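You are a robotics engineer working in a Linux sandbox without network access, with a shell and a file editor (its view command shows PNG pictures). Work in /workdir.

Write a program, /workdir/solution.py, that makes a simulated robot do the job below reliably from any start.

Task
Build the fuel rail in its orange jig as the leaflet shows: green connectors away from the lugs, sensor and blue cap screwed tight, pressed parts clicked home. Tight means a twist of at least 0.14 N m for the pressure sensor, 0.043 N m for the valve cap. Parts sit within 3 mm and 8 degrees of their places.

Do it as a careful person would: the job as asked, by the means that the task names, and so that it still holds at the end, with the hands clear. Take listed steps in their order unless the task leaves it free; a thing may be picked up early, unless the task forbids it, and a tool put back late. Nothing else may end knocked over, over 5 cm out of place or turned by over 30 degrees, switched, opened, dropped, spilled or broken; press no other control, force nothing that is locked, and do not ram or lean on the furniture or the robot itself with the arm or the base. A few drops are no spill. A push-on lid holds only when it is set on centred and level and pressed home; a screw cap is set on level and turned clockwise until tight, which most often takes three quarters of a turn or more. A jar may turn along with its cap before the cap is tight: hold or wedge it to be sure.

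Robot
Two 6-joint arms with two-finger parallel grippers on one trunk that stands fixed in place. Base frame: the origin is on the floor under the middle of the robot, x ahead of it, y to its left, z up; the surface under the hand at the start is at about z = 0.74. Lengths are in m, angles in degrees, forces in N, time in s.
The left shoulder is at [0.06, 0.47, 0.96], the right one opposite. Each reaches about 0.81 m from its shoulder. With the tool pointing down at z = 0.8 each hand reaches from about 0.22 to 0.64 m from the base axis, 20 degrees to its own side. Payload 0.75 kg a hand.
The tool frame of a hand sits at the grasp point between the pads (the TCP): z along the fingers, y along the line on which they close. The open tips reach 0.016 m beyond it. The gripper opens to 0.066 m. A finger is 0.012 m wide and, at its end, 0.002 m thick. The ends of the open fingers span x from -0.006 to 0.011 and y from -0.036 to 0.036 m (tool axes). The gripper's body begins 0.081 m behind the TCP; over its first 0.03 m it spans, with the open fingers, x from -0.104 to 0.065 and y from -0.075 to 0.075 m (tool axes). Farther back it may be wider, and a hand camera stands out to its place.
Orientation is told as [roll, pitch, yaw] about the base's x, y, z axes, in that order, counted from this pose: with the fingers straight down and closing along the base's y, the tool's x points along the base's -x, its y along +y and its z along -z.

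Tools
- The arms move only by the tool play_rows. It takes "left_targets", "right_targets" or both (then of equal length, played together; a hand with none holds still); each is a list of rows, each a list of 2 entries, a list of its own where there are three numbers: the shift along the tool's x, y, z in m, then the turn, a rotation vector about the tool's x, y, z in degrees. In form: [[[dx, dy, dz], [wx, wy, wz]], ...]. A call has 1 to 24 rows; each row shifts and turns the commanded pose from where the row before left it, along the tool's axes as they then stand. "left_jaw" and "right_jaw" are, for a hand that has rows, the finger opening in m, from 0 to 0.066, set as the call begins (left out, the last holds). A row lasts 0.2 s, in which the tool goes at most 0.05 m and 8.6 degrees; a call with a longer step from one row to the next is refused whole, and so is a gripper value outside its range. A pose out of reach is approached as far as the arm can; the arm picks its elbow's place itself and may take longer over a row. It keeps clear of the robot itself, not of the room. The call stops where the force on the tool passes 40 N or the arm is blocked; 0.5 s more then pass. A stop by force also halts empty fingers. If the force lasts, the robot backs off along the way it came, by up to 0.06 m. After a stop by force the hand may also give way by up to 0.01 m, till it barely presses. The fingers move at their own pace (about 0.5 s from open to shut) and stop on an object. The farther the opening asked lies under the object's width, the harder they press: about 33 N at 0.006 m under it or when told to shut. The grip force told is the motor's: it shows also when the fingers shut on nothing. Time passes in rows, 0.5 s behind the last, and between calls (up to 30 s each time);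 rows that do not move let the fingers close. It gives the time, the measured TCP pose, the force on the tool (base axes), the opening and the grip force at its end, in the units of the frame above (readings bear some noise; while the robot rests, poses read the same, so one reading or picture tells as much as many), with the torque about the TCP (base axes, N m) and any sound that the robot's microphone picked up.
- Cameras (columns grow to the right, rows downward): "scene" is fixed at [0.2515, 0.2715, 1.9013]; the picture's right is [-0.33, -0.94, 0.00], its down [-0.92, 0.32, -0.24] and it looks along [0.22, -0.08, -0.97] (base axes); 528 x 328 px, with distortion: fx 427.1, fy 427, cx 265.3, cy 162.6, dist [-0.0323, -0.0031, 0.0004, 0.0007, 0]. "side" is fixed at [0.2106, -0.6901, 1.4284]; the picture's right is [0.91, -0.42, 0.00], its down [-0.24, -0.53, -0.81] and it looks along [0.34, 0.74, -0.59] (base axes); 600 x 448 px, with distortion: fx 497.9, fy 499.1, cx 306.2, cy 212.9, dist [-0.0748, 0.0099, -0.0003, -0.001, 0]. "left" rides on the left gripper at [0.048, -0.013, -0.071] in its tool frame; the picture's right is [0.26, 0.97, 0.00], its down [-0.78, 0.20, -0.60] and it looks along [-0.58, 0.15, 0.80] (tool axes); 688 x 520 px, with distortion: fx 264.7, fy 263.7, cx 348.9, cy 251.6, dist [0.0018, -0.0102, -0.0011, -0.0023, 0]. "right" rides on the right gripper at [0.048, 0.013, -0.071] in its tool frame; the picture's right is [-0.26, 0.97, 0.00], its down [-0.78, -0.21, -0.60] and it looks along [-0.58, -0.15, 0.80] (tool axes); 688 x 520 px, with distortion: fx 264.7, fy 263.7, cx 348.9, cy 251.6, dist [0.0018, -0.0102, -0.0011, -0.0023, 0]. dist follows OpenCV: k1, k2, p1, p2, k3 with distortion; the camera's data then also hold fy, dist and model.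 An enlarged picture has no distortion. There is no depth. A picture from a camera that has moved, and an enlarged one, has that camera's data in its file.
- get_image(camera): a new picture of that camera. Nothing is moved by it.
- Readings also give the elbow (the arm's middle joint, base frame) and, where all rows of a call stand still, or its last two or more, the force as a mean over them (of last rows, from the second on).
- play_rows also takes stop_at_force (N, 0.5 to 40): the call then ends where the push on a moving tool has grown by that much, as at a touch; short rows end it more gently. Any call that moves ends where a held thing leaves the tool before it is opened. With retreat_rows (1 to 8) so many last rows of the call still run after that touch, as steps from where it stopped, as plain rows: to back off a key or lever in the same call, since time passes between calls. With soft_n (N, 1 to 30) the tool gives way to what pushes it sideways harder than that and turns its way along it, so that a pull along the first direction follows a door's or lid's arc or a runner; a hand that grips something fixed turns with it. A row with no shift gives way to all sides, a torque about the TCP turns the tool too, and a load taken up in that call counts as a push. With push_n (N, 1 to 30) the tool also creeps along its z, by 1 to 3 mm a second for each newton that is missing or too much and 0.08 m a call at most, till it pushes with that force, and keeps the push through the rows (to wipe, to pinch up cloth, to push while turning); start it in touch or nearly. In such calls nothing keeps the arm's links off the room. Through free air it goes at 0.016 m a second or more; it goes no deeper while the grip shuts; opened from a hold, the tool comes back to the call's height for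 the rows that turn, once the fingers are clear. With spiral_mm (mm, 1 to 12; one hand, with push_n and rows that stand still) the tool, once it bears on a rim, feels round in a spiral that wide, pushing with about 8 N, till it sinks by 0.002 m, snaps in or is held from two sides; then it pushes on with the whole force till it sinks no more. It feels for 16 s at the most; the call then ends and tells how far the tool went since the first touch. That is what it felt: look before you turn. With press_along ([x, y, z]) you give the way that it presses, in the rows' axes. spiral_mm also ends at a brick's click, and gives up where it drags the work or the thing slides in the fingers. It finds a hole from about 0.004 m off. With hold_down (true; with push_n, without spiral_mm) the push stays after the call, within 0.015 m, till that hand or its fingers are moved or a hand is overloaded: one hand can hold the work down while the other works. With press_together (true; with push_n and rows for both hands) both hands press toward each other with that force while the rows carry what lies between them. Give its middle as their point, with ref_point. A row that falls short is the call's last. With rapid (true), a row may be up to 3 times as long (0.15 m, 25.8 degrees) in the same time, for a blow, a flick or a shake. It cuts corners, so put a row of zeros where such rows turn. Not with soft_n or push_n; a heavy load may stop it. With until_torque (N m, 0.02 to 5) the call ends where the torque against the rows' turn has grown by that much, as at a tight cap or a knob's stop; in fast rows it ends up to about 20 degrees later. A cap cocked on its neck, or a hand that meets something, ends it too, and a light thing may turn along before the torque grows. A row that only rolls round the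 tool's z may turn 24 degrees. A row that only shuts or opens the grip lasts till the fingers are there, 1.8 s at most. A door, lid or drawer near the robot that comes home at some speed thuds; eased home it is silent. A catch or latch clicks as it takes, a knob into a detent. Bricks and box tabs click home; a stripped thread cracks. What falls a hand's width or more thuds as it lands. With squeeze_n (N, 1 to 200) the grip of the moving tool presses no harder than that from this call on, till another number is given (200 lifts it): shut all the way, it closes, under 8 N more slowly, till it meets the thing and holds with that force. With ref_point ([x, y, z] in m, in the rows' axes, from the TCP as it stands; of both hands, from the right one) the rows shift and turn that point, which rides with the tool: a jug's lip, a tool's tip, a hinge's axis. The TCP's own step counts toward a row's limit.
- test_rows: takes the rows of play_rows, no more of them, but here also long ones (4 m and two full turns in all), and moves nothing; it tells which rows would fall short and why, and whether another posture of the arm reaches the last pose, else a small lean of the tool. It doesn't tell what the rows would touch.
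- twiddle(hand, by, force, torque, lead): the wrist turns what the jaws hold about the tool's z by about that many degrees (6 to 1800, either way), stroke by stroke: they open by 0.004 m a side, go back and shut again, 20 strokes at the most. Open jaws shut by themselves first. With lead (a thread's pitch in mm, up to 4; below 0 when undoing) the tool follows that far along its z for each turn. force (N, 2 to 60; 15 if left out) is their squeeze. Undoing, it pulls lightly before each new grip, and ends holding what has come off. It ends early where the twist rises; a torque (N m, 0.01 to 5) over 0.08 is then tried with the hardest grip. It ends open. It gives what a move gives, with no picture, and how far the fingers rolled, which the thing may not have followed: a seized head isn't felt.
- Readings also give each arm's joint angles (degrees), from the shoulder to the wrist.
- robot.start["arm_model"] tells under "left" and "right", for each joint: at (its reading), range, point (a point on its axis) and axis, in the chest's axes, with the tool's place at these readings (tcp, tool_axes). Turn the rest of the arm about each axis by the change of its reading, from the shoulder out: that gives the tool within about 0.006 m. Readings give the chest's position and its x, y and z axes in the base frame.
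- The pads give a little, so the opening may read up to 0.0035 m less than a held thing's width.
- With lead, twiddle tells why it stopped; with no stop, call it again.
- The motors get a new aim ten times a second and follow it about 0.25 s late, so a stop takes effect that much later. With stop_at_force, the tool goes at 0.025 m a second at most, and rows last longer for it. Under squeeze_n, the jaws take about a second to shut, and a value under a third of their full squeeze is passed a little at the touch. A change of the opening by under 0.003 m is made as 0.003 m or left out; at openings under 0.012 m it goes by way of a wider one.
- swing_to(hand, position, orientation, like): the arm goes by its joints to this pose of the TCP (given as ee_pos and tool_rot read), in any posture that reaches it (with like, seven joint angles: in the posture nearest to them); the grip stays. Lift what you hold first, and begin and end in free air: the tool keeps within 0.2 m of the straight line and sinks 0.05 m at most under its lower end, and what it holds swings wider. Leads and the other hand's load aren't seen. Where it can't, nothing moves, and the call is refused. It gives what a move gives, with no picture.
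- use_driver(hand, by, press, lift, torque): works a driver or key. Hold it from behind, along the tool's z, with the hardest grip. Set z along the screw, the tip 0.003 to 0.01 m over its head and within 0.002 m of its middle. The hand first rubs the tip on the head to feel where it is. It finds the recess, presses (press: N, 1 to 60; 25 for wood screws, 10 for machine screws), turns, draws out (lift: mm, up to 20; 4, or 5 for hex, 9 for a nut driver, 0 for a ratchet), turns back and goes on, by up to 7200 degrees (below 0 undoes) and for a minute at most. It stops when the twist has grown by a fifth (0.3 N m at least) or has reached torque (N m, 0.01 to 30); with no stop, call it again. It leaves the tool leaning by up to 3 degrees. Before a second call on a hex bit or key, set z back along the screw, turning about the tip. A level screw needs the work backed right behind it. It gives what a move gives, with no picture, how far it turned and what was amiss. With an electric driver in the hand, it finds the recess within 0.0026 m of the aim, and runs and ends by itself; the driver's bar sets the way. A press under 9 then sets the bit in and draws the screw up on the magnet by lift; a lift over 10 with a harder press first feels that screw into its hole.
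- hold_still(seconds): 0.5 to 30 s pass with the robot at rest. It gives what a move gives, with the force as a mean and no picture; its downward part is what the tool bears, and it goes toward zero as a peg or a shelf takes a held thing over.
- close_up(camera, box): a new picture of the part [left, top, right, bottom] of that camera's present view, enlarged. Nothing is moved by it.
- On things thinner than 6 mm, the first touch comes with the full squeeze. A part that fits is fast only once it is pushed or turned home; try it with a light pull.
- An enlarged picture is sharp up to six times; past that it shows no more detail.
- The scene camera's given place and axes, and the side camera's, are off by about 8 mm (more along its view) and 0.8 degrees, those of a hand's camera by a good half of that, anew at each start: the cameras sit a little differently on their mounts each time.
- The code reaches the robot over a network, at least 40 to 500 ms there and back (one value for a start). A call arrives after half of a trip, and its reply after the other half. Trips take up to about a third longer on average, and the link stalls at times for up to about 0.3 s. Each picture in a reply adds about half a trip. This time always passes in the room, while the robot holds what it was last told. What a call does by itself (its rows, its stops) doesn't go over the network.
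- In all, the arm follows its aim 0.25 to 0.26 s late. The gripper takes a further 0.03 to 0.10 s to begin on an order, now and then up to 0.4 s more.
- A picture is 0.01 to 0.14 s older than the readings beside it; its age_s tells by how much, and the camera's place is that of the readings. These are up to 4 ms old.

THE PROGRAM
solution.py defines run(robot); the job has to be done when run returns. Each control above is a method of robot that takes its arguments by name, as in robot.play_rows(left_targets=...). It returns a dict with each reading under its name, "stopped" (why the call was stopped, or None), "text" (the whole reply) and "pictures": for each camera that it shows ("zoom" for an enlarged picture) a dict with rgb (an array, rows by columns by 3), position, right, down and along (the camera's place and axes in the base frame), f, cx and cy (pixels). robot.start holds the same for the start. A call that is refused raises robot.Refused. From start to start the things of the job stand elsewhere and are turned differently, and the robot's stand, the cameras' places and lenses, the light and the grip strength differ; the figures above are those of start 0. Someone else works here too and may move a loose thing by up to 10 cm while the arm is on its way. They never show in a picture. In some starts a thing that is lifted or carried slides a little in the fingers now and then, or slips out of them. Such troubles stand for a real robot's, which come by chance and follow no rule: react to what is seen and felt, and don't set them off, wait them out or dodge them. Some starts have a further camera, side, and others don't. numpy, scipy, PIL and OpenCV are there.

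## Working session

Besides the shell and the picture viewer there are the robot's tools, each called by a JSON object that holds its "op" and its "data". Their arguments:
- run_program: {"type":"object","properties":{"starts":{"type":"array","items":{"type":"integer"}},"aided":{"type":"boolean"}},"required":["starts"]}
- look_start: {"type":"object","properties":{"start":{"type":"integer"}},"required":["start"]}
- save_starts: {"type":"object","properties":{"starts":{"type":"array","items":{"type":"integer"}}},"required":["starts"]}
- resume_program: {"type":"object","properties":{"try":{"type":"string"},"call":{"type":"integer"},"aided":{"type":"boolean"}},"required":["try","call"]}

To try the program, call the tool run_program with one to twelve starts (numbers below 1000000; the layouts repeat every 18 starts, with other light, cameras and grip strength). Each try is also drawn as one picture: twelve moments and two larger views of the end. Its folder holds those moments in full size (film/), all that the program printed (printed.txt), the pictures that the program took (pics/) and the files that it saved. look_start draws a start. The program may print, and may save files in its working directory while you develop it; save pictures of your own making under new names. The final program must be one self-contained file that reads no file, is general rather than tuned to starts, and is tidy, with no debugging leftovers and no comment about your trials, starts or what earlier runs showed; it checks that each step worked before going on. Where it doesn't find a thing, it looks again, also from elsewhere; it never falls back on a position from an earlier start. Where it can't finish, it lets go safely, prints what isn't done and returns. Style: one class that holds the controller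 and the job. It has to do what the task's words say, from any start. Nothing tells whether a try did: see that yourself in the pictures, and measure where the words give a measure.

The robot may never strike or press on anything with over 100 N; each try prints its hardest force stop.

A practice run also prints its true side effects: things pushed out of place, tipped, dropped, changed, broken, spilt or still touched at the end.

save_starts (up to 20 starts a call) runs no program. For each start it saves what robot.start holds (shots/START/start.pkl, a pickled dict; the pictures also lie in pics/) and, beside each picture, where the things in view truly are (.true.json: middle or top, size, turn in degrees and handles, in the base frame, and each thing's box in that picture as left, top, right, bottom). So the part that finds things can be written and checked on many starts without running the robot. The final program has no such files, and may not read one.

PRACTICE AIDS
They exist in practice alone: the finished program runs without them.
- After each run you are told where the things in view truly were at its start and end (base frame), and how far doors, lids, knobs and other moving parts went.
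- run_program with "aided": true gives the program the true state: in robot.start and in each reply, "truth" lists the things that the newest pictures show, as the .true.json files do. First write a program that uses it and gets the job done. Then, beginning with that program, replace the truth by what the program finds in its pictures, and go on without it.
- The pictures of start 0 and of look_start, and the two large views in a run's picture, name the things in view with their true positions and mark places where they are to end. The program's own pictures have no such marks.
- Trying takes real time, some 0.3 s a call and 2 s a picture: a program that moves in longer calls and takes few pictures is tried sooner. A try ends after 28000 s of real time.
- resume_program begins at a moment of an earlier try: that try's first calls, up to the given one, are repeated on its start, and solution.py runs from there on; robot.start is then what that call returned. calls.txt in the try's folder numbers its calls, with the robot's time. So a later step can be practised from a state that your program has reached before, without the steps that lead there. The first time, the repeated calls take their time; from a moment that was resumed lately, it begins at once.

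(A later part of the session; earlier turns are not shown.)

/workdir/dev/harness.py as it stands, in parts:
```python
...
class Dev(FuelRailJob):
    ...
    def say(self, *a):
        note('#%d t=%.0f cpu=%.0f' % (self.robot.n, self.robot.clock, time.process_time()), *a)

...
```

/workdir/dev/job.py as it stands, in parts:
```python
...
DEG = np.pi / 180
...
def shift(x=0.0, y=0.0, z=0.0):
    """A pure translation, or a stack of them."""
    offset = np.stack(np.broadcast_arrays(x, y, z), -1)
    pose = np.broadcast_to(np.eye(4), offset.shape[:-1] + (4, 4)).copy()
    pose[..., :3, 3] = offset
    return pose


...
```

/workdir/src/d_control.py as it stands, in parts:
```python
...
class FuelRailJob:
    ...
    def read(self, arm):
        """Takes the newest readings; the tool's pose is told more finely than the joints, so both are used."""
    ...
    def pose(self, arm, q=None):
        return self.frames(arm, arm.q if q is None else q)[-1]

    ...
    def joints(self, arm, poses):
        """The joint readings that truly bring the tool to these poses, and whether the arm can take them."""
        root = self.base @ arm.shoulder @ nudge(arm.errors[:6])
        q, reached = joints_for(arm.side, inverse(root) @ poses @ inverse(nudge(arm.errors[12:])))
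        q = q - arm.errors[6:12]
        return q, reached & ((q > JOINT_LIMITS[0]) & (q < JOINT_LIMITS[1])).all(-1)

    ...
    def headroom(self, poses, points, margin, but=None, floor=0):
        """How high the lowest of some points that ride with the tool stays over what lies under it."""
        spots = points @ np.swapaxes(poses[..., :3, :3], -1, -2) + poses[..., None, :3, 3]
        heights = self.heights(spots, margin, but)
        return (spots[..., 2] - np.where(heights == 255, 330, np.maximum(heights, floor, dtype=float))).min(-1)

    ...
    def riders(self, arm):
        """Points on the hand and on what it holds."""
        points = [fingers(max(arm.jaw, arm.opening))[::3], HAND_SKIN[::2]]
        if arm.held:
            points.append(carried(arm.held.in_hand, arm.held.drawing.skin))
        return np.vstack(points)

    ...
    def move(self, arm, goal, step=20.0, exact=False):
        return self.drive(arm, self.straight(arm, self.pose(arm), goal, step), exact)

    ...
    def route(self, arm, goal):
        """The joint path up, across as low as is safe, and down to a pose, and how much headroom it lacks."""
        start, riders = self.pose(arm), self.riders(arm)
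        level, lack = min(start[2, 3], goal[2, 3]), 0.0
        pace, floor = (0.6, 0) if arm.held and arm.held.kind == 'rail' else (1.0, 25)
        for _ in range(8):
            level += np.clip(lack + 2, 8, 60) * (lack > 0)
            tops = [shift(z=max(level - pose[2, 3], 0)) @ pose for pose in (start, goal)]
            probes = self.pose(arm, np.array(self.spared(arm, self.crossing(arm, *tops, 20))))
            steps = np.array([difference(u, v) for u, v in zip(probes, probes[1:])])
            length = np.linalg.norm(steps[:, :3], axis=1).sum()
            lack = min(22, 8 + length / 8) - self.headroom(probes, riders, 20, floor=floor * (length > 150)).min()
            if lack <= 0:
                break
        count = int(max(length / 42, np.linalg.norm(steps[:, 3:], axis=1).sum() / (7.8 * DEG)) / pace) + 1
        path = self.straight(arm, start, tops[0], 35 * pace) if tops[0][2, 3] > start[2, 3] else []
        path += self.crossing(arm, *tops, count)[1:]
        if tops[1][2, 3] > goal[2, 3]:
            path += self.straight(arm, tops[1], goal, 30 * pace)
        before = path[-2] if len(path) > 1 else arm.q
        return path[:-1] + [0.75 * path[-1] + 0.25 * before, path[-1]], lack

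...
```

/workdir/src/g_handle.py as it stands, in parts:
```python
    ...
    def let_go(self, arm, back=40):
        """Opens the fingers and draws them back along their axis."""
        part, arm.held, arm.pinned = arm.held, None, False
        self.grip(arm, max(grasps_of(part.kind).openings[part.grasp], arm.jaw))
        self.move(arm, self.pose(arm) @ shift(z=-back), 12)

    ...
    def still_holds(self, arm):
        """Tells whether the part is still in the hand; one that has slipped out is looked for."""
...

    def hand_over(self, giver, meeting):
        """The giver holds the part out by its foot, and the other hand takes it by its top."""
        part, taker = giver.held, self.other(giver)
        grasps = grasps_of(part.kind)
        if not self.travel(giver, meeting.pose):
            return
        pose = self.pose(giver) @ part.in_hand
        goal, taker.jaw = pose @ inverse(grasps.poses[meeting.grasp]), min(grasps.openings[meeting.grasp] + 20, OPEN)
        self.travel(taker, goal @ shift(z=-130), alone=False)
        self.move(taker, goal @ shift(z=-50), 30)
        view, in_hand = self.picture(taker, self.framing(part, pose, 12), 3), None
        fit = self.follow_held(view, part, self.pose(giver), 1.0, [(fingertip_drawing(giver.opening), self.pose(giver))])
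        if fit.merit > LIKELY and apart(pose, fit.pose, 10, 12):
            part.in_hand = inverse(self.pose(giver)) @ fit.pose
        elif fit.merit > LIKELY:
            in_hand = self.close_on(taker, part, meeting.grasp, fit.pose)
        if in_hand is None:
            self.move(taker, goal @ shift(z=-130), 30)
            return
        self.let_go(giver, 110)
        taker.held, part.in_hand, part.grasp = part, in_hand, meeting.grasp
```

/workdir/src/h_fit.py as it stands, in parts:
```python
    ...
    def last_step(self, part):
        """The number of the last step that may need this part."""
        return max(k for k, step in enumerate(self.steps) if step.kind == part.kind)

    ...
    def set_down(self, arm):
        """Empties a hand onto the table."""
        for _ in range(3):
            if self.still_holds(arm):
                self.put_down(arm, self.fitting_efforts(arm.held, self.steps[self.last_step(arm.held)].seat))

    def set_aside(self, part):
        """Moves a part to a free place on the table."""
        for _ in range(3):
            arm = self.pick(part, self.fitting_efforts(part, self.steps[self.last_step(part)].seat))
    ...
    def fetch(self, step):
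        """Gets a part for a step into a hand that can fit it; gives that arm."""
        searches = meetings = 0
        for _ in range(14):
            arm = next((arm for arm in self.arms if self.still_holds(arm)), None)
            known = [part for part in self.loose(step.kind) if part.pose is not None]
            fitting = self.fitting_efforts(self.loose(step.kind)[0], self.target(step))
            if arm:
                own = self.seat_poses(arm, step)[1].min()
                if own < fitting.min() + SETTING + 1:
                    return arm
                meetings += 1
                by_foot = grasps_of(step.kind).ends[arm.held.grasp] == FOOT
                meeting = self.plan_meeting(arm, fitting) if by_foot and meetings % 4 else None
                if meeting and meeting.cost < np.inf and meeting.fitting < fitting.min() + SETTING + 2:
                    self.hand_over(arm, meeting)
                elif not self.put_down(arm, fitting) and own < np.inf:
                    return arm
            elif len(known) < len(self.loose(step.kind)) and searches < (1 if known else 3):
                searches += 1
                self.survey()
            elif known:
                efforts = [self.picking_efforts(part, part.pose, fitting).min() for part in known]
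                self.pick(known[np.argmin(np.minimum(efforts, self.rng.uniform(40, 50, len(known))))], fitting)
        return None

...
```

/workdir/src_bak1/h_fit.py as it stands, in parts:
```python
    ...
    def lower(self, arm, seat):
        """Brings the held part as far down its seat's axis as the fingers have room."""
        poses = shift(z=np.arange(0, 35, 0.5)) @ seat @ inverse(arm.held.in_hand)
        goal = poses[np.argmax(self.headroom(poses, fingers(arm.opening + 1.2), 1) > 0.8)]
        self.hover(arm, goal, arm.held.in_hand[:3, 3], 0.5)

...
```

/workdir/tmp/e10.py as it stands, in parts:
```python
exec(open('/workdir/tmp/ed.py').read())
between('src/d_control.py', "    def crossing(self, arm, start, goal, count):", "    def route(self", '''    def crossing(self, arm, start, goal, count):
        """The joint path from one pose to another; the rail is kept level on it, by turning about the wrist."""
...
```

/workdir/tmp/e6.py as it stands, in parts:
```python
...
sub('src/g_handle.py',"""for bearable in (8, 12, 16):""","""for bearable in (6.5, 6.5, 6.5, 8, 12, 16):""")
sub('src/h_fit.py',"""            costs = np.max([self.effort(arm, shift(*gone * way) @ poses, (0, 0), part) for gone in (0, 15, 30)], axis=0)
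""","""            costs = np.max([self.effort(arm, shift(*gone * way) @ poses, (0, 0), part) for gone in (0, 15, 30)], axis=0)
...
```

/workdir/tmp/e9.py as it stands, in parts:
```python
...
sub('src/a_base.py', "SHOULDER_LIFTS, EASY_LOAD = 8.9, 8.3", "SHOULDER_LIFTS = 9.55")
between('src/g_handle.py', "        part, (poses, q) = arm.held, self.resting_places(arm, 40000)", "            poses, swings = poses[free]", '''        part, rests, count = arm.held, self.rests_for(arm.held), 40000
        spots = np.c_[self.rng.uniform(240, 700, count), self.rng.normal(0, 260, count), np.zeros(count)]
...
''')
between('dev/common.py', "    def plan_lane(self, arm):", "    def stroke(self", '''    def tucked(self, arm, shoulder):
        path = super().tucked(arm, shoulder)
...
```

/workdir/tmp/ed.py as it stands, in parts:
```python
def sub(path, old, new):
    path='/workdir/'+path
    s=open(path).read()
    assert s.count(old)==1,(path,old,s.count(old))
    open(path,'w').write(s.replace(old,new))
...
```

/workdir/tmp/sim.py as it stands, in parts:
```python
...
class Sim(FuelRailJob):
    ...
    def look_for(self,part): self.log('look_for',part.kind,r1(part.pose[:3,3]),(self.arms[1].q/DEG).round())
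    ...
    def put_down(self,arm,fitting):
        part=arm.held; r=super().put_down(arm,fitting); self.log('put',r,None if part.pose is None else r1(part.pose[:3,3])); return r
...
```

```bash
cd /workdir && cat src/c_vision.py
```

```text
# ---------------------------------------------------------------- seeing

PAINT_HUES = np.array([0, 0, 0, 40, 29, 60, 83, 75, 174, 238]) * DEG
PAINT_DEPTHS = np.array([1, 1, 1, 0.98, 1.25, 1.16, 1.3, 0.78, 0.75, 0.76])


def project(view, points):
    """Pixels of points that are given in the camera's frame."""
    return points[..., :2] / np.maximum(points[..., 2:], 2.0) * view.focal + view.centre


def rays(view, pixels):
    """The directions in the world that these pixels look along."""
    flat = (np.asarray(pixels) - view.centre) / view.focal
    return np.concatenate([flat, np.ones_like(flat[..., :1])], -1) @ view.pose[:3, :3].T


def on_level(view, pixels, height):
    """Where these pixels' rays meet a level."""
    way, eye = rays(view, pixels), view.pose[:3, 3]
    return eye + way * ((height - eye[2]) / np.minimum(way[..., 2:], -1e-3))


def fill(image, pixels, value):
    corners = cv2.convexHull(np.clip(pixels * 8, -1e6, 1e6).round().astype(np.int32))
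    cv2.fillConvexPoly(image, corners, value, shift=3)


def in_sight(view, points):
    """The pixels of points given in the camera's frame, and whether these are in the picture and past the fingers."""
    pixels = project(view, points)
    whole = np.clip(pixels.round(), 0, np.array(view.masked.shape[::-1]) - 1).astype(int)
    return pixels, (points[..., 2] > 20) & (view.masked[whole[..., 1], whole[..., 0]] == 0)


def tones_of(rgb, grey):
    """Log brightness and two log colour ratios, all zero for the table's grey."""
    logs = cv2.log(cv2.GaussianBlur(rgb.astype(np.float32), (0, 0), 0.8) * np.float32(128 / grey) + 8)
    mix = np.float32([[1 / 3, 1 / 3, 1 / 3, -np.log(136)], [1, -1, 0, 0], [0.5, 0.5, -1, 0]])
    return cv2.transform(logs, mix)


def likeness(tones, paint, width=12 * DEG):
    """How well tones agree with a paint, from 0 to 1."""
    light, a, b = np.moveaxis(tones, -1, 0)
    depth = np.hypot(a, b) + 1e-6
    agreement = (a * np.cos(PAINT_HUES[paint]) + b * np.sin(PAINT_HUES[paint])) / depth
    coloured = np.exp((agreement - 1) / width ** 2) * np.clip(depth / PAINT_DEPTHS[paint] / 0.3 - 1, 0, 1)
    plain = np.clip((0.5 - depth) / 0.2, 0, 1)
    return np.where(paint > BLACK, coloured, np.where(paint == BLACK, plain * np.clip(-light / 0.3 - 0.7, 0, 1), plain))


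def edges(view, shape, pose, blockers=()):
    """The edges of a drawing that the picture can show, where the (drawing, pose) blockers let it."""
    to_camera = inverse(view.pose) @ pose
    eye = inverse(to_camera)[:3, 3]
    rows = outline(shape, eye)
    rows = rows[in_sight(view, carried(to_camera, rows[:, :3]))[1]]
    rows = rows[~hidden(shape, rows[:, :3] + 0.25 * rows[:, 9:12], eye)]
    for other, other_pose in blockers:
        to_other = inverse(other_pose) @ pose
        points, other_eye = carried(to_other, rows[:, :3] + 0.8 * unit(eye - rows[:, :3])), carried(to_other, eye)
        near = np.linalg.norm(np.cross(other.middle - other_eye, unit(points - other_eye)), axis=1) < other.radius
        if near.any():
            near[near] = hidden(other, points[near], other_eye)
            rows = rows[~near]
    return rows


def trace(view, rows, pose):
    """Pixels of edge rows, the way across each, and how fast it moves that way with the drawing's pose."""
    to_camera = inverse(view.pose) @ pose
    rotation, points = to_camera[:3, :3], carried(to_camera, rows[:, :3])
    pixels = project(view, points)
    along = unit(project(view, points + 0.05 * rows[:, 3:6] @ rotation.T) - pixels)
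    across = along[:, ::-1] * [1, -1]
    way = ((project(view, points + 0.05 * rows[:, 6:9] @ rotation.T) - pixels) * across).sum(1)
    across *= np.where(way < 0, -1, 1)[:, None]
    pull = np.c_[across, -(across * points[:, :2]).sum(1) / points[:, 2]] * (view.focal / points[:, 2:]) @ rotation
    return pixels, across, np.c_[pull, np.cross(rows[:, :3], pull)]


def misses(view, rows, pixels, across, width):
    """How far the picture's edge lies from each drawn one, and how sure it is that there is one."""
    steps = np.arange(-int(3 * width) - 5, int(3 * width) + 6)
    profile = 0
    for aside in (-2, 0, 2):
        at = pixels[:, None] + across[:, None] * steps[:, None] + aside * across[:, None, ::-1] * [1, -1]
        profile = profile + cv2.remap(view.tones, at.astype(np.float32), None, cv2.INTER_LINEAR,
                                      borderMode=cv2.BORDER_REPLICATE) / 3
    tints = np.exp(profile[..., :1] * 0.5) * profile * [0, 0.7, 0.7] + np.exp(profile[..., :1] * 0.5) * [2, 0, 0]
    slope = np.linalg.norm(tints[:, 2:] - tints[:, :-2], axis=2)[:, 1:-1] / 2
    before, here, after = slope[:, :-2], slope[:, 1:-1], slope[:, 2:]
    peak = (here >= before) & (here > after)
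    offsets = steps[3:-3] + np.where(peak, 0.5 * (before - after) / np.minimum(before - 2 * here + after, -1e-9), 0)
    inner, outer = rows[:, 12:13].astype(int), rows[:, 13:14].astype(int)
    beyond = np.where(outer == BACKDROP, 1 - 0.8 * (inner > BLACK) * likeness(profile[:, 6:], inner),
                      0.1 + 0.9 * likeness(profile[:, 6:], outer))
    darker = np.where((inner == BLACK) & (outer == BACKDROP) & (profile[:, :-6, 0] > profile[:, 6:, 0]), 0.3, 1)
    strength = peak * here ** 2 / (here ** 2 + 0.018 ** 2) * (0.1 + 0.9 * likeness(profile[:, :-6], inner))
    weights = strength * beyond * darker * np.exp(-0.5 * (offsets / width) ** 2)
    total = weights.sum(1)
    return (weights * offsets).sum(1) / (total + 1e-9), total / (total + 0.15)


def refine(views, shape, pose, doubt, widths=(3, 2, 1.5, 1, 1), blockers=(), expected=None):
    """Moves a drawing onto its edges in the views; `doubt` is the covariance of the expected pose at its middle."""
    expected = pose if expected is None else expected
    to_middle = adjoint(shift(*-shape.middle))
    belief = to_middle.T @ np.linalg.inv(doubt) @ to_middle
    seen, evidence, support = [], np.zeros((6, 6)), [np.zeros(1)]
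    for k, width in enumerate(widths):
        if k % 3 == 0:
            seen = [(view, edges(view, shape, pose, blockers)) for view in views]
            seen = [(view, rows) for view, rows in seen if len(rows) > 5]
        evidence, pull, support = np.zeros((6, 6)), belief @ difference(pose, expected), [np.zeros(1)]
        for view, rows in seen:
            pixels, across, slopes = trace(view, rows, pose)
            offsets, sure = misses(view, rows, pixels, across, width)
            weighted = slopes.T * sure / (2 * width) ** 2
            evidence += weighted @ slopes
            pull += weighted @ offsets
            support.append(sure[rows[:, 12] != rows[:, 13]])
        pose = pose @ nudge(np.linalg.solve(evidence + belief, pull))
    support, stray = np.concatenate(support), difference(pose, expected)
    return Record(pose=pose, score=support.mean(), count=len(support), evidence=evidence,
                  stray=np.sqrt(stray @ belief @ stray))


def edge_distances(tones):
    """For eight directions, each pixel's distance to the nearest edge that is crossed in that direction."""
    gx, gy = cv2.Sobel(tones, -1, 1, 0), cv2.Sobel(tones, -1, 0, 1)
    best = ((gx * gx + gy * gy) * np.float32([1, 0.4, 0.4])).argmax(2)[..., None]
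    gx, gy = np.take_along_axis(gx, best, 2)[..., 0], np.take_along_axis(gy, best, 2)[..., 0]
    lines = cv2.Canny((gx * 1000).astype(np.int16), (gy * 1000).astype(np.int16), 110, 180, L2gradient=True) > 0
    direction = np.arctan2(gy, gx) * 8 / np.pi
    return np.float16([np.minimum(cv2.distanceTransform(np.uint8(~(lines & (abs((direction - k + 4) % 8 - 4) < 0.9))),
                                                        cv2.DIST_L2, 3), 99) for k in range(8)])


def direction_bins(across):
    return np.round(np.arctan2(across[:, 1], across[:, 0]) * 8 / np.pi).astype(int) % 8


def search(view, shape, pose, doubt, rng, blockers=()):
    """Finds a drawing that may lie many pixels off, by breeding the poses whose outline comes nearest to edges."""
    rows = edges(view, shape, pose, blockers)
    rows = rows[rows[:, 12] != rows[:, 13]]
    rows = rows[::max(1, len(rows) // 150)]
    if len(rows) < 20:
        return pose
    if not hasattr(view, 'distances'):
        view.distances = edge_distances(view.tones)
    pixels, across, _ = trace(view, rows, pose)
    root = adjoint(shift(*shape.middle)) @ np.linalg.cholesky(doubt)
    slopes = np.stack([project(view, carried(inverse(view.pose) @ pose @ nudge(1e-3 * step), rows[:, :3])) - pixels
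                       for step in root.T]) * 1e3
    reach = max(np.sqrt((slopes ** 2).sum((0, 2)).mean()), 4.0)
    bins, last = direction_bins(across), np.array(view.masked.shape[::-1]) - 1
    trials = rng.normal(size=(2000, 6))
    for cap in np.geomspace(min(reach, 25), 3, 3 + int(2 * np.log2(reach / 3))):
        at = np.clip(pixels + np.tensordot(trials, slopes, 1) + 0.5, 0, last).astype(int)
        cost = np.minimum(view.distances[bins, at[..., 1], at[..., 0]], cap).mean(1) / cap
        best = trials[np.argsort(cost + 0.002 * (trials ** 2).sum(1))[:40]]
        trials = np.vstack([best, best[rng.integers(0, 20, 500)] +
                            0.6 * rng.multivariate_normal(np.zeros(6), np.cov(best.T), 500)])
    return pose @ nudge(root @ trials[0])


def plan_view(view, image, height, corner, size, cell):
    """A picture redrawn from above as if all of it lay at one height, and which cells it shows."""
    x, y = np.meshgrid(corner[0] + cell * np.arange(size[0]), corner[1] + cell * np.arange(size[1]))
    points = carried(inverse(view.pose), np.stack([x, y, np.full(x.shape, height)], -1))
    pixels, shown = in_sight(view, points)
    return cv2.remap(image, pixels.astype(np.float32), None, cv2.INTER_LINEAR), shown


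def jig_guess(view):
    """The level pose at which the jig's blocks best cover what is orange in the picture, and how well."""
    cell, half = 4.0, 56
    corner = view.pose[:2, 3] - 640
    orange = np.float32(likeness(view.tones, ORANGE, 9 * DEG))
    orange, shown = plan_view(view, orange, 22.0, corner, (320, 320), cell)
    orange = cv2.GaussianBlur(np.float32(orange * shown), (0, 0), 1.5)
    best = Record(score=0.0, pose=None)
    for yaw in np.arange(0, 360, 4) * DEG:
        pattern = np.zeros((2 * half + 1, 2 * half + 1), np.float32)
        for box in ORANGE_BLOCKS + [(190, 200, -14, 14), (-200, -190, -14, 14)]:
            fill(pattern, carried(turn('z', yaw), block(*box, 0, 1))[:, :2] / cell + half, 1.0)
        _, score, _, at = cv2.minMaxLoc(cv2.matchTemplate(orange, pattern / pattern.sum(), cv2.TM_CCORR))
        if score > best.score:
            best = Record(score=score, pose=shift(*(corner + (np.array(at) + half) * cell)) @ turn('z', yaw))
    return best


def silhouette(view, things, lowest=-np.inf):
    """The pixels that (drawing, pose) things cover, leaving out their pieces below some height."""
    covered = np.zeros(view.masked.shape, np.uint8)
    for shape, pose in things:
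        to_camera = inverse(view.pose) @ pose
        for hull in shape.hulls:
            corners = carried(to_camera, hull)
            if hull[:, 2].max() > lowest and corners[:, 2].min() > 5:
                fill(covered, project(view, corners), 1)
    return covered


def square(size):
    return np.ones((size, size), np.uint8)


def disc(radius):
    return cv2.getStructuringElement(cv2.MORPH_ELLIPSE, (2 * radius + 1,) * 2)


def pixel_sizes(view, pixels):
    """How wide these pixels are where they show the table."""
    sight = carried(inverse(view.pose), on_level(view, pixels, 10.0))
    return np.minimum(sight[..., 2] / view.focal * np.sqrt(unit(sight)[..., 2]), 2.0)


def patches(view, paint, things):
    """Middles and areas of the patches of a paint that known things don't explain; bare metal shows by its edges."""
    known = silhouette(view, things) | silhouette(view, [(FIXTURE, np.eye(4))], 12) | view.masked
    size = np.median(pixel_sizes(view, np.argwhere(np.ones((9, 9))) * PICTURE / 8))
    if paint == METAL:
        known = cv2.dilate(known, square(9))
        for pixel in trace(view, edges(view, FIXTURE, np.eye(4)), np.eye(4))[0]:
            cv2.circle(known, pixel.round().astype(int), int(6 / size), 1, -1)
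        lines, doubled = np.float32((view.distances == 0) & (known == 0)), np.arange(8) * np.pi / 4
        weights = np.float32([np.ones(8), np.cos(doubled), np.sin(doubled)])
        total, cos, sin = [cv2.GaussianBlur(layer, (0, 0), 11 / size) for layer in np.tensordot(weights, lines, 1)]
        rounded = (total - np.hypot(cos, sin)) / size
        peaks = (rounded == cv2.dilate(rounded, square(int(30 / size)))) & (rounded > 0.03)
        return [(at[::-1], 2000 * rounded[tuple(at)]) for at in np.argwhere(peaks)]
    marked = np.uint8((likeness(view.tones, paint, 9 * DEG) > 0.5) & (cv2.dilate(known, square(3)) == 0))
    marked = cv2.morphologyEx(marked, cv2.MORPH_CLOSE, square(3))
    marked = cv2.morphologyEx(marked, cv2.MORPH_OPEN, disc(int(4.5 / size) if paint == BLACK else 1))
    _, _, stats, middles = cv2.connectedComponentsWithStats(marked)
    return list(zip(middles[1:], stats[1:, cv2.CC_STAT_AREA] * pixel_sizes(view, middles[1:]) ** 2))


def resting_turns(kind):
    """The turns in which a part of this kind may be found."""
    step = min(30.0, 500 / DRAWINGS[kind].radius)
    return [turn('z', yaw * DEG) @ turn('y', tilt * DEG) @ turn('z', spin * DEG) for tilt, spin in MARKS[kind][3]
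            for yaw in (np.arange(0, 360, step) if tilt % 180 or kind == 'rail' else [0])]


def slide(view, shape, pose, reach):
    """Shifts a drawing across the picture to where its outline is nearest to edges; gives the misfit too."""
    depth = carried(inverse(view.pose) @ pose, shape.middle)[2]
    rows = edges(view, shape, pose)
    rows = rows[rows[:, 12] != rows[:, 13]]
    rows = rows[::max(1, len(rows) // 100)]
    if len(rows) < 15:
        return 1.0, pose
    pixels, across, _ = trace(view, rows, pose)
    scale, steps = view.focal / depth, np.arange(-reach, reach + 0.1, 1.0)
    offsets = np.stack(np.meshgrid(steps, steps), -1).reshape(-1, 2)
    at = np.clip(pixels + scale * offsets[:, None] + 0.5, 0, np.array(view.masked.shape[::-1]) - 1).astype(int)
    misfit = np.minimum(view.distances[direction_bins(across), at[..., 1], at[..., 0]] / (2.5 * scale), 1).mean(1)
    middle = carried(pose, shape.middle)
    moved = on_level(view, project(view, carried(inverse(view.pose), middle)) + scale * offsets[misfit.argmin()],
                     middle[2])
    return misfit.min(), shift(*(moved - middle)) @ pose


def agreement(views, shape, pose, blockers):
    """The share of a drawing's outline that the views bear out, and how many whole views of it they amount to."""
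    shares, weights = [0.0], [1e-6]
    for view in views:
        rows = edges(view, shape, pose, blockers)
        rows = rows[rows[:, 12] != rows[:, 13]]
        if len(rows) > 10:
            pixels, across, _ = trace(view, rows, pose)
            column, row = pixels.round().astype(int).T
            near = np.clip(2.5 - view.distances[direction_bins(across), row, column], 0, 1)
            shares.append((misses(view, rows, pixels, across, 1.0)[1] * (0.3 + 0.7 * near)).mean())
            weights.append(showing(view, shape, pose))
    return np.average(shares, weights=weights), sum(weights)


def showing(view, shape, pose):
    """How much of a drawing is in a view."""
    return in_sight(view, carried(inverse(view.pose) @ pose, shape.corners))[1].mean()
```

```bash
cd /workdir && cat > tmp/e11.py <<'EOF'
exec(open('/workdir/tmp/ed.py').read())
sub('src/d_control.py', """        count = int(max(length / 42, np.linalg.norm(steps[:, 3:], axis=1).sum() / (7.8 * DEG)) / pace) + 1
""", """        turning, rise = np.linalg.norm(steps[:, 3:], axis=1).sum(), arm.q[1] - self.joints(arm, goal)[0][1]
        count = int(max(length / 42, turning / (7.8 * DEG), rise / (4.5 * DEG)) / pace) + 1
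""")
sub('src/g_handle.py', """    def hand_over(self, giver, meeting):""", """    def lower(self, arm):
        \"\"\"Lowers the held part onto whatever is under it, and lets it go there.\"\"\"
        part = arm.held
        self.move(arm, shift(z=1 - self.headroom(self.pose(arm), self.riders(arm), 1)) @ self.pose(arm), 4)
        part.pose = self.pose(arm) @ part.in_hand
        self.let_go(arm)
        self.look_for(part)

    def hand_over(self, giver, meeting):""")
sub('src/h_fit.py', """self.steps[self.last_step(arm.held)].seat))

""", """self.steps[self.last_step(arm.held)].seat))
        if self.still_holds(arm):
            self.lower(arm)

""")
sub('src/h_fit.py', """                elif not self.put_down(arm, fitting) and own < np.inf:
                    return arm
""", """                elif not self.put_down(arm, fitting):
                    if own < np.inf:
                        return arm
                    self.set_down(arm)
""")
sub('dev/common.py', "    def hand_over(self, giver", "    def lower(self, arm):\n        self.say('LOWER', arm.held.kind)\n        super().lower(arm)\n\n    def hand_over(self, giver")
EOF
python3 tmp/e11.py && python3 build.py && python3 tmp/sim.py -r 1 11 | cut -c1-330 && python3 build.py dev/harness.py dev/common.py dev/full.py
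```

```text
1 FAIL at inlet cap [179.   0.] 14s grips 1 rail 1 asides 0 [] ['r [56, 54, 60, 0, 33, -3](10.56)->[57, 53, 60, -29, 105, 132] load 9.07 roll 13 max 13 n33', 'r [57, 53, 60, -29, 105, 132](9.07)->[52, 28, 87, -29, 87, 128] load 7.50 roll 0 max 12 n11', 'seat r [42, 39, 91, -23, 19, 28] 9.02'] 
11 FAIL at inlet cap [179.   0.] 4s grips 1 rail 1 asides 0 [] ['l [56, 60, 49, -24, 33, 30](11.04)->[57, 59, 54, -11, 116, 157] load 9.11 roll 13 max 13 n36', 'l [57, 59, 54, -11, 116, 157](9.11)->[56, 28, 91, -26, 92, 141] load 7.20 roll 0 max 13 n14', 'seat l [53, 37, 96, -57, 15, 68] 8.82'] 
```

{"op": "run_program", "data": {"starts": [36,37,44,27,47,32,33,34,35]}}

```text
start 36: the program ran to its end; ended at 1667 s after 901 calls; force stops 0; side effects: none; picture: runs/052_start36/film.png
truly, at the start (base frame, m): fuel rail middle [0.651, 0.078, 0.769], turned -92.0 degrees; cushion ring middle [0.419, 0.633, 0.745], turned -69.0 degrees; nozzle cap middle [0.299, 0.193, 0.749], turned 174.0 degrees; cushion ring middle [0.304, 0.501, 0.745], turned -59.0 degrees; nozzle cap middle [0.716, 0.389, 0.749], turned -104.0 degrees; cushion ring middle [0.407, 0.381, 0.745], turned 162.0 degrees; nozzle cap middle [0.467, 0.475, 0.749], turned -146.0 degrees; cushion ring middle [0.358, 0.268, 0.745], turned 109.0 degrees; nozzle cap middle [0.678, 0.458, 0.749], turned 116.0 degrees; fuel injector middle [0.4, 0.186, 0.748], turned 147.0 degrees; fuel injector middle [0.495, 0.054, 0.756], turned 116.0 degrees; fuel injector middle [0.597, 0.461, 0.748], turned 35.0 degrees; fuel injector middle [0.419, 0.126, 0.748], turned -84.0 degrees; pressure sensor middle [0.621, -0.342, 0.752], turned -95.0 degrees; pulse damper middle [0.577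, 0.14, 0.756], turned -104.0 degrees; mounting bush middle [0.612, -0.294, 0.749], turned -178.0 degrees
truly, at the end (base frame, m): fuel rail middle [0.518, 0.101, 0.795], turned -90.0 degrees; cushion ring middle [0.504, 0.147, 0.847], turned -93.0 degrees; nozzle cap middle [0.504, 0.147, 0.861], turned -127.0 degrees; cushion ring middle [0.505, -0.04, 0.847], turned -102.0 degrees; nozzle cap middle [0.505, -0.039, 0.861], turned -134.0 degrees; cushion ring middle [0.505, 0.053, 0.847], turned -148.0 degrees; nozzle cap middle [0.504, 0.24, 0.861], turned -161.0 degrees; cushion ring middle [0.505, 0.24, 0.847], turned 123.0 degrees; nozzle cap middle [0.505, 0.054, 0.861], turned 55.0 degrees; fuel injector middle [0.495, 0.054, 0.826], turned -88.0 degrees; fuel injector middle [0.495, 0.24, 0.826], turned -89.0 degrees; fuel injector middle [0.495, 0.147, 0.826], turned -91.0 degrees; fuel injector middle [0.496, -0.039, 0.826], turned -89.0 degrees; pressure sensor middle [0.505, 0.101, 0.808], turned 154.0 degrees; pulse damper middle [0.505, 0.008, 0.801], turned -74.0 degrees; mounting bush middle [0.531, 0.008, 0.779], turned -150.0 degrees
The fuel rail is built.

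start 37: the program ran to its end; ended at 2214 s after 1038 calls; force stops 4, the hardest at 40 N; side effects: none; picture: runs/052_start37/film.png
truly, at the start (base frame, m): fuel rail middle [0.61, -0.099, 0.769], turned -85.0 degrees; cushion ring middle [0.706, 0.337, 0.745], turned 21.0 degrees; nozzle cap middle [0.316, 0.298, 0.749], turned 48.0 degrees; cushion ring middle [0.346, 0.007, 0.745], turned -109.0 degrees; nozzle cap middle [0.442, 0.09, 0.749], turned 139.0 degrees; cushion ring middle [0.473, 0.275, 0.745], turned -174.0 degrees; nozzle cap middle [0.379, 0.223, 0.749], turned -84.0 degrees; cushion ring middle [0.601, 0.365, 0.745], turned -126.0 degrees; nozzle cap middle [0.578, 0.132, 0.749], turned 121.0 degrees; fuel injector middle [0.669, 0.139, 0.748], turned 49.0 degrees; fuel injector middle [0.652, 0.227, 0.751], turned 93.0 degrees; fuel injector middle [0.463, 0.396, 0.748], turned 53.0 degrees; fuel injector middle [0.615, 0.357, 0.756], turned -25.0 degrees; pressure sensor middle [0.456, -0.051, 0.755], turned 135.0 degrees; pulse damper middle [0.386, -0.077, 0.756], turned 119.0 degrees; mounting bush middle [0.468, -0.105, 0.757], turned -45.0 degrees
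truly, at the end (base frame, m): fuel rail middle [0.518, -0.1, 0.795], turned -90.0 degrees; cushion ring middle [0.506, -0.239, 0.847], turned -12.0 degrees; nozzle cap middle [0.505, -0.053, 0.861], turned -25.0 degrees; cushion ring middle [0.505, -0.053, 0.847], turned -135.0 degrees; nozzle cap middle [0.505, -0.239, 0.861], turned 119.0 degrees; cushion ring middle [0.505, -0.147, 0.847], turned 61.0 degrees; nozzle cap middle [0.506, -0.147, 0.861], turned 171.0 degrees; cushion ring middle [0.505, 0.039, 0.847], turned -179.0 degrees; nozzle cap middle [0.505, 0.04, 0.861], turned 94.0 degrees; fuel injector middle [0.496, -0.146, 0.826], turned -90.0 degrees; fuel injector middle [0.496, -0.239, 0.826], turned -90.0 degrees; fuel injector middle [0.495, 0.04, 0.826], turned -92.0 degrees; fuel injector middle [0.495, -0.053, 0.826], turned -90.0 degrees; pressure sensor middle [0.505, -0.1, 0.808], turned -91.0 degrees; pulse damper middle [0.505, -0.193, 0.801], turned 104.0 degrees; mounting bush middle [0.531, -0.007, 0.779], turned -37.0 degrees
The fuel rail is built.

start 44: the program ran to its end; ended at 1790 s after 938 calls; force stops 0; side effects: none; picture: runs/052_start44/film.png
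truly, at the start (base frame, m): fuel rail middle [0.588, 0.05, 0.769], turned -90.0 degrees; cushion ring middle [0.35, 0.344, 0.745], turned -51.0 degrees; nozzle cap middle [0.551, 0.533, 0.749], turned -102.0 degrees; cushion ring middle [0.348, 0.504, 0.745], turned -22.0 degrees; nozzle cap middle [0.531, 0.123, 0.749], turned 22.0 degrees; cushion ring middle [0.77, 0.387, 0.745], turned 81.0 degrees; nozzle cap middle [0.571, 0.389, 0.749], turned -117.0 degrees; cushion ring middle [0.71, 0.283, 0.745], turned -121.0 degrees; nozzle cap middle [0.671, 0.36, 0.749], turned 66.0 degrees; fuel injector middle [0.355, 0.25, 0.748], turned 154.0 degrees; fuel injector middle [0.515, 0.0, 0.756], turned 2.0 degrees; fuel injector middle [0.354, 0.443, 0.748], turned 3.0 degrees; fuel injector middle [0.625, 0.263, 0.748], turned -13.0 degrees; pressure sensor middle [0.329, -0.043, 0.752], turned 166.0 degrees; pulse damper middle [0.359, -0.168, 0.756], turned -88.0 degrees; mounting bush middle [0.448, -0.076, 0.757], turned -134.0 degrees
truly, at the end (base frame, m): fuel rail middle [0.468, 0.05, 0.795], turned -90.0 degrees; cushion ring middle [0.455, 0.189, 0.847], turned -75.0 degrees; nozzle cap middle [0.454, 0.19, 0.861], turned -116.0 degrees; cushion ring middle [0.455, 0.096, 0.847], turned -90.0 degrees; nozzle cap middle [0.455, -0.089, 0.861], turned 7.0 degrees; cushion ring middle [0.455, -0.09, 0.847], turned -65.0 degrees; nozzle cap middle [0.454, 0.097, 0.861], turned -176.0 degrees; cushion ring middle [0.454, 0.003, 0.847], turned -118.0 degrees; nozzle cap middle [0.454, 0.003, 0.861], turned 19.0 degrees; fuel injector middle [0.445, -0.09, 0.826], turned -90.0 degrees; fuel injector middle [0.445, 0.189, 0.826], turned -89.0 degrees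; fuel injector middle [0.445, 0.096, 0.826], turned -90.0 degrees; fuel injector middle [0.445, 0.003, 0.826], turned -89.0 degrees; pressure sensor middle [0.455, 0.05, 0.808], turned 151.0 degrees; pulse damper middle [0.455, -0.043, 0.801], turned -87.0 degrees; mounting bush middle [0.481, -0.043, 0.779], turned -173.0 degrees
The fuel rail is built.

start 27: the program ran to its end; ended at 1148 s after 530 calls; force stops 0; side effects: none; picture: runs/052_start27/film.png
truly, at the start (base frame, m): fuel rail middle [0.628, 0.07, 0.769], turned -100.0 degrees; cushion ring middle [0.374, 0.533, 0.745], turned -67.0 degrees; nozzle cap middle [0.329, 0.337, 0.749], turned -116.0 degrees; cushion ring middle [0.758, 0.55, 0.745], turned -1.0 degrees; nozzle cap middle [0.305, 0.3, 0.749], turned 164.0 degrees; cushion ring middle [0.68, 0.597, 0.745], turned -180.0 degrees; nozzle cap middle [0.326, 0.412, 0.749], turned 170.0 degrees; cushion ring middle [0.34, 0.16, 0.745], turned 161.0 degrees; nozzle cap middle [0.413, 0.34, 0.749], turned 99.0 degrees; fuel injector middle [0.683, 0.338, 0.748], turned -60.0 degrees; fuel injector middle [0.488, 0.155, 0.756], turned 73.0 degrees; fuel injector middle [0.713, 0.477, 0.748], turned -40.0 degrees; fuel injector middle [0.296, 0.46, 0.748], turned 165.0 degrees; pressure sensor middle [0.522, -0.029, 0.76], turned 95.0 degrees; pulse damper middle [0.603, -0.147, 0.756], turned -161.0 degrees; mounting bush middle [0.708, -0.196, 0.749], turned 57.0 degrees
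truly, at the end (base frame, m): fuel rail middle [0.518, 0.101, 0.795], turned -90.0 degrees; cushion ring middle [0.374, 0.533, 0.745], turned -67.0 degrees; nozzle cap middle [0.329, 0.337, 0.749], turned -116.0 degrees; cushion ring middle [0.758, 0.55, 0.745], turned -1.0 degrees; nozzle cap middle [0.305, 0.3, 0.749], turned 164.0 degrees; cushion ring middle [0.68, 0.597, 0.745], turned -180.0 degrees; nozzle cap middle [0.326, 0.412, 0.749], turned 170.0 degrees; cushion ring middle [0.34, 0.16, 0.745], turned 161.0 degrees; nozzle cap middle [0.413, 0.34, 0.749], turned 99.0 degrees; fuel injector middle [0.683, 0.338, 0.748], turned -60.0 degrees; fuel injector middle [0.4, 0.074, 0.748], turned 69.0 degrees; fuel injector middle [0.713, 0.477, 0.748], turned -40.0 degrees; fuel injector middle [0.296, 0.46, 0.748], turned 165.0 degrees; pressure sensor middle [0.505, 0.101, 0.808], turned 165.0 degrees; pulse damper middle [0.505, 0.008, 0.801], turned -34.0 degrees; mounting bush middle [0.715, -0.009, 0.749], turned -175.0 degrees
Not done: bush, injector, injector, injector, injector, ring, ring, ring, ring, nozzle cap, nozzle cap, nozzle cap, nozzle cap.

start 47: the program ran to its end; ended at 2121 s after 1059 calls; force stops 0; side effects: none; picture: runs/052_start47/film.png
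truly, at the start (base frame, m): fuel rail middle [0.602, 0.027, 0.769], turned -84.0 degrees; cushion ring middle [0.596, 0.443, 0.745], turned -53.0 degrees; nozzle cap middle [0.482, 0.544, 0.749], turned -52.0 degrees; cushion ring middle [0.683, 0.382, 0.745], turned 48.0 degrees; nozzle cap middle [0.602, 0.292, 0.749], turned -56.0 degrees; cushion ring middle [0.35, 0.167, 0.745], turned 157.0 degrees; nozzle cap middle [0.259, 0.295, 0.749], turned -12.0 degrees; cushion ring middle [0.667, 0.46, 0.745], turned 8.0 degrees; nozzle cap middle [0.359, 0.396, 0.749], turned 179.0 degrees; fuel injector middle [0.495, 0.248, 0.756], turned 0.0 degrees; fuel injector middle [0.329, 0.287, 0.748], turned 119.0 degrees; fuel injector middle [0.446, 0.402, 0.748], turned 94.0 degrees; fuel injector middle [0.711, 0.377, 0.754], turned -10.0 degrees; pressure sensor middle [0.441, -0.191, 0.752], turned 38.0 degrees; pulse damper middle [0.633, -0.272, 0.756], turned -61.0 degrees; mounting bush middle [0.52, -0.189, 0.749], turned -1.0 degrees
truly, at the end (base frame, m): fuel rail middle [0.468, 0.05, 0.795], turned -90.0 degrees; cushion ring middle [0.455, 0.19, 0.847], turned -72.0 degrees; nozzle cap middle [0.482, 0.544, 0.749], turned -52.0 degrees; cushion ring middle [0.457, 0.002, 0.865], turned 17.0 degrees; nozzle cap middle [0.602, 0.292, 0.749], turned -56.0 degrees; cushion ring middle [0.455, 0.097, 0.847], turned 180.0 degrees; nozzle cap middle [0.259, 0.295, 0.749], turned -12.0 degrees; cushion ring middle [0.455, 0.004, 0.847], turned -43.0 degrees; nozzle cap middle [0.359, 0.396, 0.749], turned 179.0 degrees; fuel injector middle [0.445, 0.003, 0.826], turned -91.0 degrees; fuel injector middle [0.446, 0.189, 0.826], turned -89.0 degrees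; fuel injector middle [0.446, 0.096, 0.826], turned -90.0 degrees; fuel injector middle [0.445, -0.09, 0.826], turned -90.0 degrees; pressure sensor middle [0.455, 0.05, 0.808], turned -75.0 degrees; pulse damper middle [0.455, -0.043, 0.801], turned -16.0 degrees; mounting bush middle [0.481, 0.143, 0.779], turned 3.0 degrees
Not done: ring, nozzle cap, nozzle cap, nozzle cap, nozzle cap.

start 32: the program ran to its end; ended at 2361 s after 991 calls; force stops 0; side effects: none; picture: runs/052_start32/film.png
truly, at the start (base frame, m): fuel rail middle [0.638, -0.203, 0.769], turned -94.0 degrees; cushion ring middle [0.384, 0.18, 0.745], turned -18.0 degrees; nozzle cap middle [0.481, 0.243, 0.749], turned 131.0 degrees; cushion ring middle [0.624, 0.169, 0.745], turned -86.0 degrees; nozzle cap middle [0.601, 0.322, 0.749], turned 91.0 degrees; cushion ring middle [0.522, 0.034, 0.745], turned -59.0 degrees; nozzle cap middle [0.254, -0.096, 0.749], turned 140.0 degrees; cushion ring middle [0.55, 0.208, 0.745], turned -138.0 degrees; nozzle cap middle [0.331, -0.047, 0.749], turned 87.0 degrees; fuel injector middle [0.405, -0.078, 0.748], turned -82.0 degrees; fuel injector middle [0.391, -0.23, 0.748], turned -62.0 degrees; fuel injector middle [0.725, 0.227, 0.748], turned -143.0 degrees; fuel injector middle [0.534, -0.059, 0.756], turned -163.0 degrees; pressure sensor middle [0.49, -0.592, 0.752], turned -24.0 degrees; pulse damper middle [0.662, -0.436, 0.756], turned -94.0 degrees; mounting bush middle [0.44, -0.572, 0.749], turned 24.0 degrees
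truly, at the end (base frame, m): fuel rail middle [0.518, -0.2, 0.795], turned -90.0 degrees; cushion ring middle [0.505, -0.061, 0.847], turned -63.0 degrees; nozzle cap middle [0.505, -0.154, 0.861], turned 58.0 degrees; cushion ring middle [0.504, -0.339, 0.847], turned -118.0 degrees; nozzle cap middle [0.505, -0.247, 0.861], turned 29.0 degrees; cushion ring middle [0.505, -0.247, 0.847], turned -78.0 degrees; nozzle cap middle [0.505, -0.34, 0.861], turned 111.0 degrees; cushion ring middle [0.505, -0.154, 0.847], turned -164.0 degrees; nozzle cap middle [0.505, -0.06, 0.861], turned 72.0 degrees; fuel injector middle [0.495, -0.154, 0.826], turned -90.0 degrees; fuel injector middle [0.495, -0.246, 0.826], turned -90.0 degrees; fuel injector middle [0.495, -0.34, 0.826], turned -89.0 degrees; fuel injector middle [0.495, -0.06, 0.826], turned -90.0 degrees; pressure sensor middle [0.505, -0.2, 0.808], turned 76.0 degrees; pulse damper middle [0.505, -0.293, 0.801], turned -79.0 degrees; mounting bush middle [0.531, -0.107, 0.779], turned -169.0 degrees
The fuel rail is built.

start 33: the program ran to its end; ended at 1897 s after 959 calls; force stops 0; side effects: none; picture: runs/052_start33/film.png
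truly, at the start (base frame, m): fuel rail middle [0.617, 0.099, 0.769], turned -89.0 degrees; cushion ring middle [0.293, 0.447, 0.745], turned -150.0 degrees; nozzle cap middle [0.599, 0.48, 0.749], turned 71.0 degrees; cushion ring middle [0.503, 0.539, 0.745], turned -99.0 degrees; nozzle cap middle [0.594, 0.334, 0.749], turned -24.0 degrees; cushion ring middle [0.587, 0.594, 0.745], turned -10.0 degrees; nozzle cap middle [0.306, 0.491, 0.749], turned -63.0 degrees; cushion ring middle [0.692, 0.559, 0.745], turned -36.0 degrees; nozzle cap middle [0.316, 0.349, 0.749], turned 14.0 degrees; fuel injector middle [0.43, 0.348, 0.756], turned -21.0 degrees; fuel injector middle [0.516, 0.348, 0.755], turned -17.0 degrees; fuel injector middle [0.677, 0.517, 0.748], turned -60.0 degrees; fuel injector middle [0.517, 0.199, 0.755], turned 3.0 degrees; pressure sensor middle [0.375, -0.124, 0.752], turned 149.0 degrees; pulse damper middle [0.657, -0.217, 0.756], turned -116.0 degrees; mounting bush middle [0.416, 0.158, 0.757], turned 56.0 degrees
truly, at the end (base frame, m): fuel rail middle [0.468, 0.151, 0.795], turned -90.0 degrees; cushion ring middle [0.455, 0.105, 0.847], turned -149.0 degrees; nozzle cap middle [0.454, 0.104, 0.861], turned 67.0 degrees; cushion ring middle [0.455, 0.197, 0.847], turned -117.0 degrees; nozzle cap middle [0.454, 0.29, 0.861], turned -24.0 degrees; cushion ring middle [0.455, 0.29, 0.847], turned -15.0 degrees; nozzle cap middle [0.454, 0.011, 0.861], turned -21.0 degrees; cushion ring middle [0.455, 0.011, 0.847], turned -96.0 degrees; nozzle cap middle [0.454, 0.197, 0.861], turned -1.0 degrees; fuel injector middle [0.445, 0.197, 0.826], turned -90.0 degrees; fuel injector middle [0.445, 0.29, 0.826], turned -89.0 degrees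; fuel injector middle [0.445, 0.104, 0.826], turned -90.0 degrees; fuel injector middle [0.445, 0.011, 0.826], turned -92.0 degrees; pressure sensor middle [0.455, 0.151, 0.808], turned 45.0 degrees; pulse damper middle [0.455, 0.058, 0.801], turned -117.0 degrees; mounting bush middle [0.481, 0.058, 0.779], turned -57.0 degrees
The fuel rail is built.

start 34: the program ran to its end; ended at 652 s after 331 calls; force stops 0; side effects: none; picture: runs/052_start34/film.png
truly, at the start (base frame, m): fuel rail middle [0.608, -0.188, 0.769], turned -88.0 degrees; cushion ring middle [0.669, 0.199, 0.745], turned -151.0 degrees; nozzle cap middle [0.551, 0.028, 0.749], turned -4.0 degrees; cushion ring middle [0.375, 0.163, 0.745], turned 105.0 degrees; nozzle cap middle [0.288, 0.213, 0.749], turned 156.0 degrees; cushion ring middle [0.53, -0.104, 0.745], turned 89.0 degrees; nozzle cap middle [0.433, 0.033, 0.749], turned 139.0 degrees; cushion ring middle [0.437, 0.173, 0.745], turned -125.0 degrees; nozzle cap middle [0.408, -0.033, 0.749], turned 18.0 degrees; fuel injector middle [0.688, 0.107, 0.748], turned -15.0 degrees; fuel injector middle [0.613, 0.154, 0.748], turned 103.0 degrees; fuel injector middle [0.496, -0.23, 0.756], turned -80.0 degrees; fuel injector middle [0.356, -0.143, 0.748], turned -178.0 degrees; pressure sensor middle [0.572, -0.556, 0.752], turned -16.0 degrees; pulse damper middle [0.631, -0.576, 0.756], turned 58.0 degrees; mounting bush middle [0.554, -0.443, 0.749], turned -11.0 degrees
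truly, at the end (base frame, m): fuel rail middle [0.413, 0.051, 0.799], turned -65.0 degrees; cushion ring middle [0.669, 0.199, 0.745], turned -151.0 degrees; nozzle cap middle [0.551, 0.028, 0.749], turned -4.0 degrees; cushion ring middle [0.375, 0.163, 0.745], turned 105.0 degrees; nozzle cap middle [0.288, 0.213, 0.749], turned 156.0 degrees; cushion ring middle [0.53, -0.104, 0.745], turned 89.0 degrees; nozzle cap middle [0.433, 0.033, 0.749], turned 139.0 degrees; cushion ring middle [0.437, 0.173, 0.745], turned -125.0 degrees; nozzle cap middle [0.408, -0.033, 0.749], turned 18.0 degrees; fuel injector middle [0.688, 0.107, 0.748], turned -15.0 degrees; fuel injector middle [0.613, 0.154, 0.748], turned 103.0 degrees; fuel injector middle [0.249, 0.016, 0.748], turned -79.0 degrees; fuel injector middle [0.356, -0.143, 0.748], turned -178.0 degrees; pressure sensor middle [0.572, -0.556, 0.752], turned -16.0 degrees; pulse damper middle [0.631, -0.576, 0.756], turned 58.0 degrees; mounting bush middle [0.554, -0.443, 0.749], turned -11.0 degrees
Not done: rail, inlet cap, damper, valve cap, sensor, bush, bush, injector, injector, injector, injector, ring, ring, ring, ring, nozzle cap, nozzle cap, nozzle cap, nozzle cap.

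start 35: the program ran to its end; ended at 1889 s after 935 calls; force stops 0; side effects: none; picture: runs/052_start35/film.png
truly, at the start (base frame, m): fuel rail middle [0.577, -0.203, 0.769], turned -90.0 degrees; cushion ring middle [0.685, 0.115, 0.745], turned 50.0 degrees; nozzle cap middle [0.26, 0.094, 0.749], turned -35.0 degrees; cushion ring middle [0.63, 0.05, 0.745], turned 94.0 degrees; nozzle cap middle [0.617, 0.093, 0.749], turned 5.0 degrees; cushion ring middle [0.306, -0.116, 0.745], turned 105.0 degrees; nozzle cap middle [0.337, 0.234, 0.749], turned 55.0 degrees; cushion ring middle [0.574, 0.348, 0.745], turned 130.0 degrees; nozzle cap middle [0.294, 0.267, 0.749], turned 42.0 degrees; fuel injector middle [0.637, 0.183, 0.751], turned 96.0 degrees; fuel injector middle [0.626, 0.38, 0.748], turned -8.0 degrees; fuel injector middle [0.519, 0.03, 0.756], turned 54.0 degrees; fuel injector middle [0.531, 0.271, 0.748], turned 104.0 degrees; pressure sensor middle [0.591, -0.499, 0.752], turned -72.0 degrees; pulse damper middle [0.407, -0.303, 0.756], turned -140.0 degrees; mounting bush middle [0.473, -0.573, 0.749], turned 139.0 degrees
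truly, at the end (base frame, m): fuel rail middle [0.468, -0.15, 0.795], turned -90.0 degrees; cushion ring middle [0.454, -0.289, 0.847], turned -12.0 degrees; nozzle cap middle [0.455, -0.011, 0.861], turned -66.0 degrees; cushion ring middle [0.454, -0.197, 0.847], turned 58.0 degrees; nozzle cap middle [0.454, -0.289, 0.861], turned -55.0 degrees; cushion ring middle [0.455, -0.011, 0.847], turned 117.0 degrees; nozzle cap middle [0.455, -0.103, 0.861], turned 40.0 degrees; cushion ring middle [0.455, -0.103, 0.847], turned 103.0 degrees; nozzle cap middle [0.455, -0.196, 0.861], turned 44.0 degrees; fuel injector middle [0.445, -0.29, 0.826], turned -89.0 degrees; fuel injector middle [0.445, -0.104, 0.826], turned -91.0 degrees; fuel injector middle [0.445, -0.197, 0.826], turned -90.0 degrees; fuel injector middle [0.445, -0.011, 0.826], turned -90.0 degrees; pressure sensor middle [0.455, -0.15, 0.808], turned -150.0 degrees; pulse damper middle [0.455, -0.243, 0.801], turned -141.0 degrees; mounting bush middle [0.481, -0.057, 0.779], turned -147.0 degrees
The fuel rail is built.
```

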